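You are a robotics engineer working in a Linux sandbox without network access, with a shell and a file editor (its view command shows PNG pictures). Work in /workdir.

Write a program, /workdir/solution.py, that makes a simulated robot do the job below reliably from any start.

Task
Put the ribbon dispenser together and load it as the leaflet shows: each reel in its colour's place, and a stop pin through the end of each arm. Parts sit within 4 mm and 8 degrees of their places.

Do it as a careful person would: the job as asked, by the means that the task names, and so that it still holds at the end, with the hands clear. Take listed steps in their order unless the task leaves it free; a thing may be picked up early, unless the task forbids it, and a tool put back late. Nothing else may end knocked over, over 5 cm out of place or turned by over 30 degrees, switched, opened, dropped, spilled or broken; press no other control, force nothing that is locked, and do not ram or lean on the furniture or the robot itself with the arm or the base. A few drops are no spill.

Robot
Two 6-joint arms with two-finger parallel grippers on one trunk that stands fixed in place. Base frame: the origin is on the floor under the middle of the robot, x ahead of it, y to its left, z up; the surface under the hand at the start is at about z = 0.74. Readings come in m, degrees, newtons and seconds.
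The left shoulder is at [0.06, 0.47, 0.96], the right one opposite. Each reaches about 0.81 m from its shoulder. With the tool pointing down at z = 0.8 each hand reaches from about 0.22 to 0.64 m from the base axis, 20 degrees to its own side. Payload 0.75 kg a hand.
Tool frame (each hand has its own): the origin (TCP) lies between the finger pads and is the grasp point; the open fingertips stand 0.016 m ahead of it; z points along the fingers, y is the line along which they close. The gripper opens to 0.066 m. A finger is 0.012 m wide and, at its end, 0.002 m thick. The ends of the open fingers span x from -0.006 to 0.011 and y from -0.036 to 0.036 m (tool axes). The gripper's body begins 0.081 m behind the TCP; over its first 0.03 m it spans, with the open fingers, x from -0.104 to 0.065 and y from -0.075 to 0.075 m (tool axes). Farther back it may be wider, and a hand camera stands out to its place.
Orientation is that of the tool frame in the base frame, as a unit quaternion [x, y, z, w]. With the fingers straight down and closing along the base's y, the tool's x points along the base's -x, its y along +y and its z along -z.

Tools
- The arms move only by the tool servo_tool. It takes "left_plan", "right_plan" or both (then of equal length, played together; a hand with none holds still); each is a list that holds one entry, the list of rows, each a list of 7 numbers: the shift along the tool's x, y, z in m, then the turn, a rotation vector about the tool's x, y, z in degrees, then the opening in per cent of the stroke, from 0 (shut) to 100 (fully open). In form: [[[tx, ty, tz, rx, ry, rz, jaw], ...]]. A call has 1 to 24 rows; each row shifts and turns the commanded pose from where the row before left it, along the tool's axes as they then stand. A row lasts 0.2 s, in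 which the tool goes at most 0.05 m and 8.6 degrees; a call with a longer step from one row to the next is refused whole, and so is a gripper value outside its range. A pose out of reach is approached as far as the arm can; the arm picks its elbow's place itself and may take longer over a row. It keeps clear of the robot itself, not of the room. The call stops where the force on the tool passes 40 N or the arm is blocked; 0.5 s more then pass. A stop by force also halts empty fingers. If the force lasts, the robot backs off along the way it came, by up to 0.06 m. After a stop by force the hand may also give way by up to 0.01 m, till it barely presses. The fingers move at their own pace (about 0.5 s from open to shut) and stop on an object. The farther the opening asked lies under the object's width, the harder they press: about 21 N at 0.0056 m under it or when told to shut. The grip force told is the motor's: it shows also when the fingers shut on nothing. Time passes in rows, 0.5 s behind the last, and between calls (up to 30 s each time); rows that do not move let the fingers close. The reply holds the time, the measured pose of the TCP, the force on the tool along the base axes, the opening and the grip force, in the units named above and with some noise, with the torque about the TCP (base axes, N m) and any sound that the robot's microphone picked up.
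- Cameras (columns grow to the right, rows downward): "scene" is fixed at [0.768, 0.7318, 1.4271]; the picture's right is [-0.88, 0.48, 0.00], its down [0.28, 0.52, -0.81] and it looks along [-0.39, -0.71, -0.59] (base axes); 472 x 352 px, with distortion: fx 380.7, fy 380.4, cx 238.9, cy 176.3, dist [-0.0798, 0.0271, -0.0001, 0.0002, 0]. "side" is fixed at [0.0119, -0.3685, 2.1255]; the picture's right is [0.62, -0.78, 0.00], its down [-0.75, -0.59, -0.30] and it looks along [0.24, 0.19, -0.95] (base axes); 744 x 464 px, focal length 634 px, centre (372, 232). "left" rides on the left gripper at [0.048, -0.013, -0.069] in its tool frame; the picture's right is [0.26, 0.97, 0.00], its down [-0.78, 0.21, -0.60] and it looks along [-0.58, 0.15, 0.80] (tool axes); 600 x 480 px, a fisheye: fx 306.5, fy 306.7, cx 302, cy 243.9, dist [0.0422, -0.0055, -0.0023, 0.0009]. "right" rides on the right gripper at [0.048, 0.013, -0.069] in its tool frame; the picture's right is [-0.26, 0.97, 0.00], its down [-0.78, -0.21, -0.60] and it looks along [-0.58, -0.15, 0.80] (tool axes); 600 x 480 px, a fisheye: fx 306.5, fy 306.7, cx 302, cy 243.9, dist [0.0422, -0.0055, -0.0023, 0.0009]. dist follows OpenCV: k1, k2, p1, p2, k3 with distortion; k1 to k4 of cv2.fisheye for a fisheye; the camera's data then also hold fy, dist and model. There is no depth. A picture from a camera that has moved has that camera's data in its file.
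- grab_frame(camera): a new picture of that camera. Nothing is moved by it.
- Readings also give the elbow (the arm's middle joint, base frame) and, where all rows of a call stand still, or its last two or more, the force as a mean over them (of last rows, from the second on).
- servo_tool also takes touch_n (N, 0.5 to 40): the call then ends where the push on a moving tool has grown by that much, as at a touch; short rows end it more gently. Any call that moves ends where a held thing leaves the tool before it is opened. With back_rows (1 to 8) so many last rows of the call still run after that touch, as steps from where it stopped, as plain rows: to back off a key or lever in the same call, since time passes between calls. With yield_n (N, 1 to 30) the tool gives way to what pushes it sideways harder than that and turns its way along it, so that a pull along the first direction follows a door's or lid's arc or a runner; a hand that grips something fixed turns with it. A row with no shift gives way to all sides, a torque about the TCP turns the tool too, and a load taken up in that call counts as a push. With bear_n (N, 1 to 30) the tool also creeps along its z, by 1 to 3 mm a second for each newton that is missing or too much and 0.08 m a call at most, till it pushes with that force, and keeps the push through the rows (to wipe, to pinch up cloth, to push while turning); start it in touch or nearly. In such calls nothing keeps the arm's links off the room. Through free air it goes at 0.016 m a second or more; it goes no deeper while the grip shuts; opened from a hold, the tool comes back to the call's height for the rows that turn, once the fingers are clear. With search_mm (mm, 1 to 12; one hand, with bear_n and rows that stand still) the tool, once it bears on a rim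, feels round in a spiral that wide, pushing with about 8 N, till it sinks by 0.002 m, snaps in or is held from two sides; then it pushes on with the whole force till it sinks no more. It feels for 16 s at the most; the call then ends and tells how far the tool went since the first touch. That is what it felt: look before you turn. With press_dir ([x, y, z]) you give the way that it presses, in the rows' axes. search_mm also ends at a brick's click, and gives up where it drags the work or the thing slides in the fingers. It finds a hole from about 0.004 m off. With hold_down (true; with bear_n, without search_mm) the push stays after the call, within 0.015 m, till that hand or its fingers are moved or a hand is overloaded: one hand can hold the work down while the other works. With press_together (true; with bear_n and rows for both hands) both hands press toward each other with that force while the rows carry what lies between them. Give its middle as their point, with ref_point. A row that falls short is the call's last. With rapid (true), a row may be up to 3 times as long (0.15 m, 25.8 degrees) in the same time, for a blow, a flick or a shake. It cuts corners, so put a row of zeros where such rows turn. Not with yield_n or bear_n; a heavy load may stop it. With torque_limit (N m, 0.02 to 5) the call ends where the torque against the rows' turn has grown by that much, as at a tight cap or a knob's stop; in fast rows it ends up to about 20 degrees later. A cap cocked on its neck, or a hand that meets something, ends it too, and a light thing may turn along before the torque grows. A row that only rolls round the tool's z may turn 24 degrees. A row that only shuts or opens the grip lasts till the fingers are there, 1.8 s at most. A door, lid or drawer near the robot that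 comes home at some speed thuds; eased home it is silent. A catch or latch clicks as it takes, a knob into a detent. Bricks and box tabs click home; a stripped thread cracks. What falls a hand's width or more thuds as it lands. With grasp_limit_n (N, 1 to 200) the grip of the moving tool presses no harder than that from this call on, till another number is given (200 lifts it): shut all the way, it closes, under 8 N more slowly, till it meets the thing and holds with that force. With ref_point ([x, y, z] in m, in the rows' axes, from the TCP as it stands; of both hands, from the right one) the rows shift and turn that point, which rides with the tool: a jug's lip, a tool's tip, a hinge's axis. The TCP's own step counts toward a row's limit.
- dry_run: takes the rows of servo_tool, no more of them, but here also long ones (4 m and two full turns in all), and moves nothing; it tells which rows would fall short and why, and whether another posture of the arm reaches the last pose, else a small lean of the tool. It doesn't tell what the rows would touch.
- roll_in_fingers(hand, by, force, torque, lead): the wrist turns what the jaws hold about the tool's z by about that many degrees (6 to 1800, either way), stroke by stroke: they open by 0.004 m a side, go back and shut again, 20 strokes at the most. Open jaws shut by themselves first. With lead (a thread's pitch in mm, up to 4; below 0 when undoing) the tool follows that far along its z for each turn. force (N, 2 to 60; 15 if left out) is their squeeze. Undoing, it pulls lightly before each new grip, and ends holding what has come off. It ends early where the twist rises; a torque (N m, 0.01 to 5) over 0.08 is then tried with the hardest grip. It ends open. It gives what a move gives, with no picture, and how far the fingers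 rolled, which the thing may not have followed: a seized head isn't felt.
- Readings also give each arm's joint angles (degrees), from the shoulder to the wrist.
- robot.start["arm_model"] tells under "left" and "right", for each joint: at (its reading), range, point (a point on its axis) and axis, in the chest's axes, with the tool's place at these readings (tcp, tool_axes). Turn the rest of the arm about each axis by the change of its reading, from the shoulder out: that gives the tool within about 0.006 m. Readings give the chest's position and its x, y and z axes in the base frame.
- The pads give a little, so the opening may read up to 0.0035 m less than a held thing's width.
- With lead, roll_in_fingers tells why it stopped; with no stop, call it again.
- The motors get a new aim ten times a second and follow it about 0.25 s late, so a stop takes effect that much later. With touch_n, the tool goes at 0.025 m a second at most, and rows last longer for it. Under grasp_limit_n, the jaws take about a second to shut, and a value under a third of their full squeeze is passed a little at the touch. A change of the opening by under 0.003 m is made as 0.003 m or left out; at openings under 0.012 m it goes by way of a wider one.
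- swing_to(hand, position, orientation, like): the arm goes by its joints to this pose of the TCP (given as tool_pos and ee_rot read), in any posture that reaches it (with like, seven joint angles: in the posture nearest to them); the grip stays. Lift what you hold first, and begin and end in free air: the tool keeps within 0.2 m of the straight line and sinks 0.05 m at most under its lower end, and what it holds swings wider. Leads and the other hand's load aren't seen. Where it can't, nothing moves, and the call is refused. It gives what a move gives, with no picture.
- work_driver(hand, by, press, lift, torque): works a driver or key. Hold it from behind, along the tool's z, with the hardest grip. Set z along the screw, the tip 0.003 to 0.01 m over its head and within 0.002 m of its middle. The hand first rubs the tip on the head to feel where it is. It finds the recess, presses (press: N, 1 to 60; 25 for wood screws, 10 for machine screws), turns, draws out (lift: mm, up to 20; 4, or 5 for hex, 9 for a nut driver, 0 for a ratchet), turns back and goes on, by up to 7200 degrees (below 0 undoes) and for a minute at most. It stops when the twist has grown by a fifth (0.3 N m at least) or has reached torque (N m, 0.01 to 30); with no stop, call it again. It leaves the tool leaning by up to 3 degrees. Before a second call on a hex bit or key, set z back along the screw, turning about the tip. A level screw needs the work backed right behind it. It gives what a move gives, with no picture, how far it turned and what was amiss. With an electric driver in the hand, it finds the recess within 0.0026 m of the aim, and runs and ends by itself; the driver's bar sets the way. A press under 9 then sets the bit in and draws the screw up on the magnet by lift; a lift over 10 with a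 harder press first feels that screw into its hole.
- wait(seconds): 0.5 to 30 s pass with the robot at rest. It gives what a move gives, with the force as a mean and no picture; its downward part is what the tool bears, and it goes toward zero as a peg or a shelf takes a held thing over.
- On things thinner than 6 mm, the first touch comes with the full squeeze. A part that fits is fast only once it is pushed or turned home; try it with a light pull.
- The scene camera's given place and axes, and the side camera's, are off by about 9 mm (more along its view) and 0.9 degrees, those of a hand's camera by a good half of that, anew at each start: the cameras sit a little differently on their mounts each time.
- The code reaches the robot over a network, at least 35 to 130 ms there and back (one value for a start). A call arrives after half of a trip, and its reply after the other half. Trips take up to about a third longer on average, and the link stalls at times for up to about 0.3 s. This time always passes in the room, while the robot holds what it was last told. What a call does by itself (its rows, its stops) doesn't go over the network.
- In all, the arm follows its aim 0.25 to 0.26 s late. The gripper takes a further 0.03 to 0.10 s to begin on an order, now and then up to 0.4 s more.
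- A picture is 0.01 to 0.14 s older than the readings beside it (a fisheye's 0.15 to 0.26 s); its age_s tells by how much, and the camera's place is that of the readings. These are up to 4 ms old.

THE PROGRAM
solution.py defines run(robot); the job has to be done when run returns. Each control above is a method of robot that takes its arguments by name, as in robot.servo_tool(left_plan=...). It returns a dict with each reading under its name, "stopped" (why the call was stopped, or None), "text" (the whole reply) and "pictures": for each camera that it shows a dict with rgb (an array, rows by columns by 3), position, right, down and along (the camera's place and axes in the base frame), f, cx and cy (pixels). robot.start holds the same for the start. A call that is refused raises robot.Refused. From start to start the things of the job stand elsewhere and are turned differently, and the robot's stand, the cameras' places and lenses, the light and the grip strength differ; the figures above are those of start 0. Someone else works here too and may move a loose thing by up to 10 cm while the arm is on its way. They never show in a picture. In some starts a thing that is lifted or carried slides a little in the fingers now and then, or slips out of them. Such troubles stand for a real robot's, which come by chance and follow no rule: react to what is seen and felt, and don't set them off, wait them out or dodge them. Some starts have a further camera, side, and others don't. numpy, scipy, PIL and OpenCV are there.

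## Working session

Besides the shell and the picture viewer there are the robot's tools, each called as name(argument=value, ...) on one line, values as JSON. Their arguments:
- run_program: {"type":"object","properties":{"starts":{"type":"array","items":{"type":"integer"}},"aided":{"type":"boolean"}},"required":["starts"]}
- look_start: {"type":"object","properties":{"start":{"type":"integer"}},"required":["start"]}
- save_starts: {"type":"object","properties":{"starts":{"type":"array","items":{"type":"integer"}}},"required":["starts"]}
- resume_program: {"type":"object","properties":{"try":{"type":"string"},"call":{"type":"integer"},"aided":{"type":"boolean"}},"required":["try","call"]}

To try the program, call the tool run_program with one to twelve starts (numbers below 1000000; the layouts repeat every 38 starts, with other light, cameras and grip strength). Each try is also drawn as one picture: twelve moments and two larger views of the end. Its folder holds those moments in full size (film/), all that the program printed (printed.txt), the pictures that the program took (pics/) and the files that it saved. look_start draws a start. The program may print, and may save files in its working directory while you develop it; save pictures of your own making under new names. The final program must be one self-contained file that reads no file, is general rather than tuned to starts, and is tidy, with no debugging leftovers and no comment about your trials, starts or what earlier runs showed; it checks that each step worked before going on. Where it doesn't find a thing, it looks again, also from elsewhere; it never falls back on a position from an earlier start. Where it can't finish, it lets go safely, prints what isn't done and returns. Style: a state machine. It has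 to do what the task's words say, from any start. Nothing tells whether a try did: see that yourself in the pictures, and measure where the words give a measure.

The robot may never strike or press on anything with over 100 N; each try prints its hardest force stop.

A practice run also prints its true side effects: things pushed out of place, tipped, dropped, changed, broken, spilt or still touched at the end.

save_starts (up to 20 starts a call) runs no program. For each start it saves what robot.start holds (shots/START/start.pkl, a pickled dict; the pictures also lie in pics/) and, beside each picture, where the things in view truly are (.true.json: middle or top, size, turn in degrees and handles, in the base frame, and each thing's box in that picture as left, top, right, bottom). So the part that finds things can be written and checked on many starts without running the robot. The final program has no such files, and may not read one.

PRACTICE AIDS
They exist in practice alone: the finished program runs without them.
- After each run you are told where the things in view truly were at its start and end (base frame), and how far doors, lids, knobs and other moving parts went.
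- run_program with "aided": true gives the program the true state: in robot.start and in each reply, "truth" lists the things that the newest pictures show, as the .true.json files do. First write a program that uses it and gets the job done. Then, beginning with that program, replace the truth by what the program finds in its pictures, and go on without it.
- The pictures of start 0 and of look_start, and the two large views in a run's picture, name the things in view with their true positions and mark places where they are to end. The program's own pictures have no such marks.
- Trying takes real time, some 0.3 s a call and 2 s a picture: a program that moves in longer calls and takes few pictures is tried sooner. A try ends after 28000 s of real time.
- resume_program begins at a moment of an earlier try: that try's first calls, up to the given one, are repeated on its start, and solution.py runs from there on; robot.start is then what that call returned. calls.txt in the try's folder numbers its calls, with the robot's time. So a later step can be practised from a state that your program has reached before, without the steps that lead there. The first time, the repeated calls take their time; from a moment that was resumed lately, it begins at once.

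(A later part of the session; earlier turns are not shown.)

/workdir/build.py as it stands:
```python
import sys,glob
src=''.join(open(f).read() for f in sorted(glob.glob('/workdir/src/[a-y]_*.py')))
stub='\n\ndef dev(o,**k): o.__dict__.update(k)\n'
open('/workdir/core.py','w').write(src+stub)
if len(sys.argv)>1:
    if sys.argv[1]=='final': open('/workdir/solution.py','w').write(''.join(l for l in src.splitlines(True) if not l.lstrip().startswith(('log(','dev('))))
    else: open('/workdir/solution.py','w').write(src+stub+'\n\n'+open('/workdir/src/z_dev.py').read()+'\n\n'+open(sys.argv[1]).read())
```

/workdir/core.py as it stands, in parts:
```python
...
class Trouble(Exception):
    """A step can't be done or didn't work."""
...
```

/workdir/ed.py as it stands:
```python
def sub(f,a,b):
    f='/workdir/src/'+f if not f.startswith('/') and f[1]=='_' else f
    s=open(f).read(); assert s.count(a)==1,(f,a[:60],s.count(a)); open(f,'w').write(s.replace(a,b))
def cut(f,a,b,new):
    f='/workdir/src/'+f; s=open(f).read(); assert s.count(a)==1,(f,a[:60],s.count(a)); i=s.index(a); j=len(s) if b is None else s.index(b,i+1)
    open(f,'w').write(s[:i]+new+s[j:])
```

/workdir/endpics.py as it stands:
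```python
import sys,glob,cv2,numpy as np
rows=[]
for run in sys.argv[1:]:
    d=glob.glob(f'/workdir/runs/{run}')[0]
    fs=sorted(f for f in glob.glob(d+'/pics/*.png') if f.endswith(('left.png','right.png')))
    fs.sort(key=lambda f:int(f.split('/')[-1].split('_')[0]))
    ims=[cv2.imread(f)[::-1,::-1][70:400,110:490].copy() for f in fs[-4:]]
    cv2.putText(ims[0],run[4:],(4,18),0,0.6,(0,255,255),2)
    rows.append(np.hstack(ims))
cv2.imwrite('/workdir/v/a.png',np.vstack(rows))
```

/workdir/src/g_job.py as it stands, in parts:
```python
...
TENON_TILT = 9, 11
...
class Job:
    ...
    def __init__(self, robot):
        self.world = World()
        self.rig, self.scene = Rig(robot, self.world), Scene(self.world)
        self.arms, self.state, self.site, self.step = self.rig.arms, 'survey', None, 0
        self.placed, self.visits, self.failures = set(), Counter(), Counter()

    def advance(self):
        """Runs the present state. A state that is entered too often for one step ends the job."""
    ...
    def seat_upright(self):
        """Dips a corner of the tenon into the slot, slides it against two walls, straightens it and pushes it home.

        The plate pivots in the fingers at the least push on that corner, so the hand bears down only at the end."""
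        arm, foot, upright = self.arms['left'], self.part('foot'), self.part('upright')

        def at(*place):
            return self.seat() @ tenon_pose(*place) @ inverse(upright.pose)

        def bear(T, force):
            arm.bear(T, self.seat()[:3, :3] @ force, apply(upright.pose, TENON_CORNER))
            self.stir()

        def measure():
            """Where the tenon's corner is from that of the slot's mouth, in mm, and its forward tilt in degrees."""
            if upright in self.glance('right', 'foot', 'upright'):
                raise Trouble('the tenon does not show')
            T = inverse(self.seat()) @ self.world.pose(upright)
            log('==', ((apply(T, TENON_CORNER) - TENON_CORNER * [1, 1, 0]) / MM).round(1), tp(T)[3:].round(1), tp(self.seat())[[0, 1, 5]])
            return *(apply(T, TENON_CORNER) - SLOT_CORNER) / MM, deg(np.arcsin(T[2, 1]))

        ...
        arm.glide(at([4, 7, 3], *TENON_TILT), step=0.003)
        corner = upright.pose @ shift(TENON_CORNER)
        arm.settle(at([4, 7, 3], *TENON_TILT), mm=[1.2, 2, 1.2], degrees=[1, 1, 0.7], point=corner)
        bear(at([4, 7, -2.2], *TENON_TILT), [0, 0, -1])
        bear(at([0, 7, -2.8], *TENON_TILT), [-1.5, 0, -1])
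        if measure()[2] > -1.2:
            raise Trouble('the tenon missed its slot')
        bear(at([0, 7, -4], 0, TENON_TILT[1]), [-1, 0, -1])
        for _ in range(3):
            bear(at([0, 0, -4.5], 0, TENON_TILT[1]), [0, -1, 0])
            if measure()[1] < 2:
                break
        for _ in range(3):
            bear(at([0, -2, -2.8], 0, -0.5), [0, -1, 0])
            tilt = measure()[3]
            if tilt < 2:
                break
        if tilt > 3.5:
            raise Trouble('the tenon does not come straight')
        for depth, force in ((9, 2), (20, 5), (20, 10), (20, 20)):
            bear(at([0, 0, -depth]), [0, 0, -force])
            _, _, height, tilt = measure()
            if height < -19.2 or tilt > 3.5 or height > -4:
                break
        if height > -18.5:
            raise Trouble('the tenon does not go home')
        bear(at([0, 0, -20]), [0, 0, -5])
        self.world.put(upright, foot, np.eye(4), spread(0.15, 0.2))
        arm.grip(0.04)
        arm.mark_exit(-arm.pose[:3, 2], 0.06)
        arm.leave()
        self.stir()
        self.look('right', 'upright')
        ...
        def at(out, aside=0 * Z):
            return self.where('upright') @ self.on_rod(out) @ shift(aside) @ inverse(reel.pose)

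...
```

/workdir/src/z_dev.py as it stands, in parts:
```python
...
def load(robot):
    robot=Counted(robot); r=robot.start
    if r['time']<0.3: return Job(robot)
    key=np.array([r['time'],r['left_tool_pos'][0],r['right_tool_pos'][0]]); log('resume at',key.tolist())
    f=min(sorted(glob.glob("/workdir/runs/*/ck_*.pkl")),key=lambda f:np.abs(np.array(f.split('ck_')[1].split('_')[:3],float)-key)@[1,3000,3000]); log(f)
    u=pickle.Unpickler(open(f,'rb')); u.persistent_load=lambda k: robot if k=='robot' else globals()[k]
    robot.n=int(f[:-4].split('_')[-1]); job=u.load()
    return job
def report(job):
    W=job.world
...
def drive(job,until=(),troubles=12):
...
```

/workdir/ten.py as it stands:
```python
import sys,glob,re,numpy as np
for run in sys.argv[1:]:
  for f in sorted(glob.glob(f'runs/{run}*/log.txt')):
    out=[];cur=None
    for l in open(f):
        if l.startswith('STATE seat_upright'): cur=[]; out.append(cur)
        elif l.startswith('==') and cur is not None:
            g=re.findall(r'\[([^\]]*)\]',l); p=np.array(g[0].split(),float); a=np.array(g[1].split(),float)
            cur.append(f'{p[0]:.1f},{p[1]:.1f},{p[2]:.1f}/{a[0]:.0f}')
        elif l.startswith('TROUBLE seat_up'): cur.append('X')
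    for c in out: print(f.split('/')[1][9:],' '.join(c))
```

View /workdir/v/a.png

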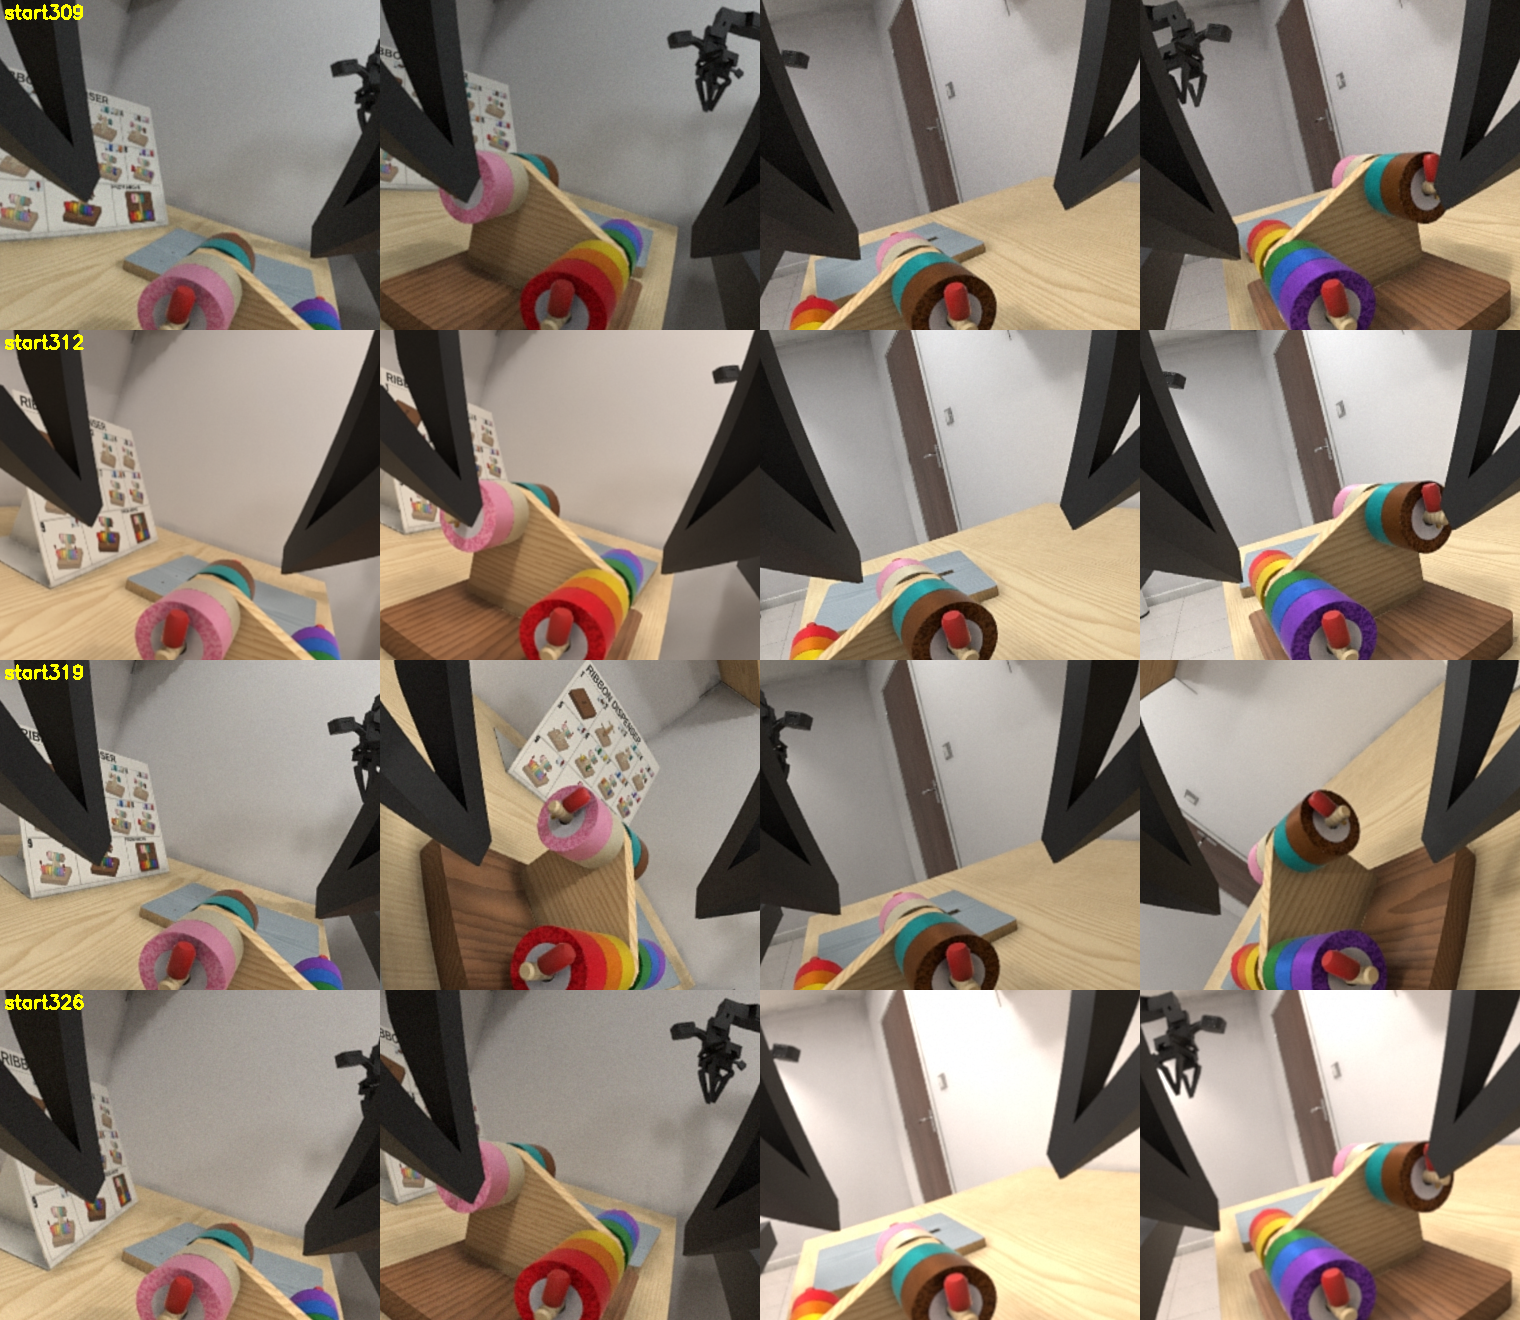

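```bash
cd /workdir && cat > e_tmp.py <<'E'
from ed import *
cut('g_job.py',"""        for _ in range(3):
            bear(at([0, 0, -4.5], 0, TENON_TILT[1]), [0, -1, 0])""","""        if height > -18.5:""",
"""        height = -4.5
        for _ in range(3):
            bear(at([0, 0, min(height, -4.5)], 0, TENON_TILT[1]), [0, -1, 0])
            _, gap, height, _ = measure()
            if gap < 1.3 - 0.2 * height:
                break
        for _ in range(3):
            bear(at([0, -2, -self.dip], 0, -0.5), [0, -1, 0])
            _, _, height, tilt = measure()
            if tilt < 2:
                break
        if tilt > 3.5 or height > -1:
            self.dip = np.clip(self.dip + (1.5 if height > -1 else -1.5), 2, 7)
            raise Trouble('the tenon does not come straight in its slot')
        for depth, force in ((9, 2), (20, 5), (20, 10), (20, 20)):
            bear(at([0, 0, -depth]), [0, 0, -force])
            _, _, height, tilt = measure()
            if height < -19.2 or tilt > 3.5 or height > -2.5:
                break
""")
sub('g_job.py',"""        self.placed, self.visits, self.failures = set(), Counter(), Counter()
""","""        self.placed, self.visits, self.failures = set(), Counter(), Counter()
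        self.dip = 3.3
""")
sub('g_job.py','''        The plate pivots in the fingers at the least push on that corner, so the hand bears down only at the end."""''',
'''        The plate pivots in the fingers at the least push on that corner, so the hand bears down only at the end.
        The corner's dip, in mm, while it is straightened is made deeper if it comes out and shallower if it jams."""''')
sub('z_dev.py',"job=u.load()\n","job=u.load()\n    job.__dict__.setdefault('dip',3.3)\n")
E
python3 e_tmp.py && cat > exp_ten.py <<'E'
def run(robot):
    job=load(robot); drive(job,until=('take_reel',))
E
python3 build.py exp_ten.py && python3 -c "import solution" && grep -n "STATE seat_upright" runs/056_start3{19,21,24,06}/log.txt runs/049_start2{38,48}/log.txt | cut -c1-90
```

```text
runs/056_start319/log.txt:52:STATE seat_upright 0 at call 61, t=118.4, cpu=19
runs/056_start319/log.txt:87:STATE seat_upright 0 at call 92, t=171.3, cpu=23
runs/056_start319/log.txt:114:STATE seat_upright 0 at call 120, t=208.2, cpu=27
runs/056_start319/log.txt:146:STATE seat_upright 0 at call 152, t=249.9, cpu=31
runs/056_start319/log.txt:201:STATE seat_upright 0 at call 209, t=338.3, cpu=38
runs/056_start319/log.txt:238:STATE seat_upright 0 at call 244, t=393.6, cpu=43
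runs/056_start319/log.txt:265:STATE seat_upright 0 at call 272, t=429.4, cpu=46
runs/056_start321/log.txt:53:STATE seat_upright 0 at call 61, t=114.4, cpu=19
runs/056_start324/log.txt:79:STATE seat_upright 0 at call 95, t=185.5, cpu=23
runs/056_start306/log.txt:49:STATE seat_upright 0 at call 60, t=113.8, cpu=17
runs/049_start238/log.txt:47:STATE seat_upright 0 at call 60, t=116.7, cpu=17
runs/049_start248/log.txt:71:STATE seat_upright 0 at call 86, t=161.3, cpu=19
```

resume_program(try="056_start319", call=61)

```text
start 319: the program ran to its end; ended at 216 s after 63 calls; force stops 0; side effects: none; picture: runs/057_start319/film.png
truly, at the start (base frame, m): dispenser foot middle [0.447, -0.042, 0.754], turned 134.0 degrees; dispenser upright middle [0.608, 0.298, 0.806], turned 70.0 degrees; ribbon reel middle [0.391, 0.371, 0.77], turned -90.0 degrees; ribbon reel middle [0.294, -0.408, 0.77], turned -92.0 degrees; ribbon reel middle [0.297, 0.285, 0.77], turned 147.0 degrees; ribbon reel middle [0.378, -0.411, 0.77], turned -92.0 degrees; ribbon reel middle [0.307, 0.199, 0.77], turned -90.0 degrees; ribbon reel middle [0.3, -0.236, 0.77], turned -92.0 degrees; ribbon reel middle [0.307, 0.371, 0.77], turned -90.0 degrees; ribbon reel middle [0.391, 0.199, 0.77], turned -90.0 degrees; ribbon reel middle [0.297, -0.322, 0.77], turned -92.0 degrees; ribbon reel middle [0.384, -0.239, 0.77], turned -92.0 degrees; stop pin middle [0.523, -0.255, 0.761], turned -92.0 degrees; stop pin middle [0.521, -0.305, 0.761], turned -92.0 degrees; stop pin middle [0.519, -0.355, 0.761], turned -92.0 degrees; stop pin middle [0.517, -0.405, 0.761], turned -92.0 degrees
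truly, at the end (base frame, m): dispenser foot middle [0.351, 0.003, 0.754], turned 91.0 degrees; dispenser upright middle [0.351, 0.003, 0.814], turned -89.0 degrees; ribbon reel middle [0.391, 0.371, 0.77], turned -90.0 degrees; ribbon reel middle [0.294, -0.408, 0.77], turned -92.0 degrees; ribbon reel middle [0.297, 0.285, 0.77], turned 147.0 degrees; ribbon reel middle [0.378, -0.411, 0.77], turned -92.0 degrees; ribbon reel middle [0.307, 0.199, 0.77], turned -90.0 degrees; ribbon reel middle [0.3, -0.236, 0.77], turned -92.0 degrees; ribbon reel middle [0.307, 0.371, 0.77], turned -90.0 degrees; ribbon reel middle [0.391, 0.199, 0.77], turned -90.0 degrees; ribbon reel middle [0.297, -0.322, 0.77], turned -92.0 degrees; ribbon reel middle [0.384, -0.239, 0.77], turned -92.0 degrees; stop pin middle [0.523, -0.255, 0.761], turned -92.0 degrees; stop pin middle [0.521, -0.305, 0.761], turned -92.0 degrees; stop pin middle [0.519, -0.355, 0.761], turned -92.0 degrees; stop pin middle [0.517, -0.405, 0.761], turned -92.0 degrees
In the state seat_upright: the tenon does not come straight in its slot.
undone: ['cream', 'teal', 'pink', 'brown', 'first pin', 'second pin', 'yellow', 'green', 'orange', 'blue', 'red', 'purple', 'third pin', 'fourth pin']
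```

```bash
cd /workdir && python3 ten.py 057; sed -n 1,60p runs/057_start319/log.txt | cut -c1-170
```

```text
319 -0.8,7.2,-3.7/11 -0.6,1.8,-5.0/11 1.9,-1.9,-0.3/0 X
319 -0.9,5.6,-3.9/11 -0.6,2.0,-6.2/11 -0.8,0.9,-4.4/0 -2.2,1.6,-7.2/0 -1.8,1.6,-20.5/0
resume at [118.4, 0.6061, 0.247]
/workdir/runs/056_start319/ck_118.4_0.6062_0.2469_61.pkl
STATE seat_upright 0 at call 62, t=119.6, cpu=1
   [63] 125.8 servo l n=24  p=[0.297, 0.1055, 0.9633] F=[3.1, -5.7, -1.8] w=0.0176  
   [64] 129.9 servo l n=15  p=[0.3462, -0.0123, 0.899] F=[-3.1, 4.7, -2.1] w=0.0176  
  view 66 l upright:0.93/13/1 foot:1.00/3/0 blue:0.98/28/1 brown:0.79/13/6 purple:0.98/32/2 teal:0.97/30/1 orange:0.92/4/1
   [67] 132.9 servo l n=3  p=[0.344, -0.0093, 0.8655] F=[2.7, -6.3, -1.9] w=0.0176  
   [68] 138.7 servo r n=24  p=[0.3308, -0.2046, 0.967] F=[0.0, 0.3, 2.3] w=0.066  
   [69] 142.1 servo r n=14  p=[0.2403, -0.0783, 0.8778] F=[-1.4, -3.8, 3.1] w=0.066  
   [70] 144.4 servo l n=8  p=[0.3366, -0.0009, 0.8754] F=[5.0, -7.9, -2.8] w=0.0176  
  view 72 r foot:0.91/23/8 upright:0.96/51/13 brown:0.98/7/6 blue:0.95/21/9 pink:1.00/10/4 red:0.85/16/1
   [73] 147.3 servo l n=3  p=[0.3356, -0.0012, 0.8705] F=[-0.4, 1.1, 1.2] w=0.0176  
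   [74] 148.4 servo l n=2  p=[0.3353, -0.0007, 0.8683] F=[0.7, 1.9, -1.1] w=0.0176  
    trim [ 1.15 -0.71 -1.63  0.19 -0.26 -0.2 ] -> [ 1.99 -0.01  0.37  0.19 -0.26 -0.2 ]
   [75] 149.4 servo l n=2  p=[0.3349, -0.0001, 0.8655] F=[-2.4, 4.8, -1.8] w=0.0176  
    trim [ 1.99 -0.01  0.37  0.19 -0.26 -0.2 ] -> [ 3.42  1.13  2.74  0.37 -0.54 -0.19]
   [76] 150.5 servo l n=2  p=[0.3344, -0.0012, 0.866] F=[1.7, -1.3, -5.0] w=0.0176  
    trim [ 3.42  1.13  2.74  0.37 -0.54 -0.19] -> [ 2.26  1.24  2.46  0.19 -0.43  0.1 ]
   [77] 151.5 servo l n=2  p=[0.3353, -0.0034, 0.87] F=[4.2, -6.1, -3.5] w=0.0176  
    trim [ 2.26  1.24  2.46  0.19 -0.43  0.1 ] -> [-1.61 -1.03 -0.41 -0.25  0.29  0.08]
   [78] 152.6 servo l n=2  p=[0.3338, -0.002, 0.8699] F=[3.3, -5.6, -3.3] w=0.0176  
    trim [-1.61 -1.03 -0.41 -0.25  0.29  0.08] -> [ 0.51  0.82 -1.13  0.03 -0.16  0.15]
   [79] 154.2 servo l n=5  p=[0.3342, -0.003, 0.8643] F=[-0.4, -0.3, 0.5] w=0.0176  
   [80] 155.8 servo l n=5  p=[0.3348, 0.0023, 0.8625] F=[3.3, -9.5, -4.5] w=0.0176  
== [-0.8  7.2 -3.7] [10.9 -8.8 -0.3] [344.15   4.2  -88.19]
  view 82 r foot:0.96/17/1 upright:0.86/56/2 brown:0.98/6/0 blue:0.96/21/1 pink:0.95/14/0 red:0.83/16/0
   [83] 159.9 servo l n=9  p=[0.3372, -0.0105, 0.8603] F=[-3.9, 7.7, -2.1] w=0.0176  
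   [84] 161.8 servo l n=6  p=[0.3283, -0.0124, 0.8593] F=[6.7, -8.3, -3.8] w=0.0176  
== [-0.6  1.8 -5. ] [11.4  0.5  0.3] [343.79   5.22 -88.38]
  view 86 r foot:0.81/14/0 foot:0.81/14/0 upright:0.89/48/9 brown:0.98/6/1 blue:0.99/18/3 pink:0.90/13/1 red:0.83/16/1
   [87] 166.7 servo l n=12  p=[0.3442, -0.0125, 0.8588] F=[-4.4, 7.8, -1.3] w=0.0174  
== [ 1.9 -1.9 -0.3] [ 0.3  0.3 -0.3] [343.72   5.22 -88.37]
TROUBLE seat_upright 0 the tenon does not come straight in its slot
  view 89 r foot:0.92/5/0 upright:0.73/48/1 upright:0.86/47/2 foot:0.93/5/0 brown:0.98/6/0 blue:0.99/21/0 pink:0.91/15/1 red:0.81/16/0
   [90] 169.8 servo l n=2  p=[0.3444, -0.0152, 0.8675] F=[0.7, -1.6, -5.4] w=0.0174  
STATE seat_upright 0 at call 91, t=171.0, cpu=5
   [92] 174.1 servo l n=12  p=[0.347, -0.0125, 0.9063] F=[6.8, -10.0, -3.0] w=0.0174  
  view 94 l upright:0.92/12/2 foot:1.00/3/0 blue:1.00/28/0 brown:0.89/11/1 purple:1.00/32/2 teal:0.95/30/0 orange:0.87/10/1
   [95] 177.1 servo l n=3  p=[0.3457, -0.0118, 0.8781] F=[0.7, -1.3, -0.4] w=0.0174  
   [96] 178.5 servo r n=3  p=[0.2399, -0.0802, 0.8749] F=[0.9, 3.8, -2.8] w=0.066  
   [97] 180.5 servo l n=7  p=[0.3345, -0.0009, 0.8735] F=[3.4, -6.6, -3.0] w=0.0174  
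  view 99 r foot:0.88/22/1 upright:0.94/51/7 brown:0.99/9/0 blue:0.99/21/0 pink:0.97/8/1 red:0.77/16/0
   [100] 183.3 servo l n=2  p=[0.334, -0.0008, 0.8715] F=[0.6, -0.3, 1.0] w=0.0174  
   [101] 184.4 servo l n=2  p=[0.3341, -0.0007, 0.87] F=[-0.7, 0.0, 0.3] w=0.0174  
    trim [-0.34 -0.04 -1.76 -0.09  0.07 -0.03] -> [ 0.12  0.24 -0.35 -0.03 -0.02 -0.04]
   [102] 186.0 servo l n=5  p=[0.3337, -0.0006, 0.8637] F=[0.7, -0.9, 4.2] w=0.0174  
   [103] 187.6 servo l n=5  p=[0.3335, 0.0037, 0.8626] F=[4.1, -10.6, -3.9] w=0.0176  
== [-0.9  5.6 -3.9] [10.7 -8.8 -0.2] [343.25   5.56 -88.31]
  view 105 r foot:0.88/18/0 upright:0.90/57/4 brown:0.99/9/1 blue:1.00/21/1 pink:0.74/13/0 red:0.87/16/0
   [106] 191.8 servo l n=9  p=[0.3347, -0.0097, 0.8596] F=[-3.3, 6.8, -1.3] w=0.0176  
   [107] 193.4 servo l n=5  p=[0.3291, -0.0106, 0.8583] F=[7.4, -9.3, -4.4] w=0.0176  
== [-0.6  2.  -6.2] [11.2  0.3  0.5] [343.38   6.33 -88.61]
  view 109 r foot:0.66/16/0 foot:0.66/16/0 foot:0.66/16/0 upright:0.91/47/1 brown:0.99/9/0 blue:0.96/21/2 pink:0.92/12/1 red:0.73/16/0
   [110] 198.6 servo l n=12  p=[0.3463, -0.0096, 0.8547] F=[-4.1, 9.3, -2.9] w=0.0176  
== [-0.8  0.9 -4.4] [ 0.2  0.3 -0.3] [343.3    6.42 -88.62]
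  view 112 r foot:0.82/14/0 foot:0.82/14/0 upright:0.84/42/6 brown:0.99/9/0 blue:1.00/21/1 pink:0.93/14/0 red:0.79/16/0
   [113] 202.2 servo l n=5  p=[0.3466, -0.0092, 0.8524] F=[-0.1, 1.6, 0.5] w=0.0174  
== [-2.2  1.6 -7.2] [ 0.3  0.3 -0.4] [343.1    5.24 -88.36]
  view 115 r foot:0.73/14/2 foot:0.73/14/1 upright:0.90/43/3 brown:0.99/9/0 blue:1.00/20/0 pink:0.87/13/0 red:0.85/16/0
   [116] 206.1 servo l n=7  p=[0.3468, -0.0099, 0.8386] F=[1.9, 1.0, 9.6] w=0.0176  
```

```bash
cd /workdir && python3 build.py exp.py && python3 -c "import solution" && tail -3 solution.py
```

```text
def run(robot):
    job=load(robot); drive(job)
```

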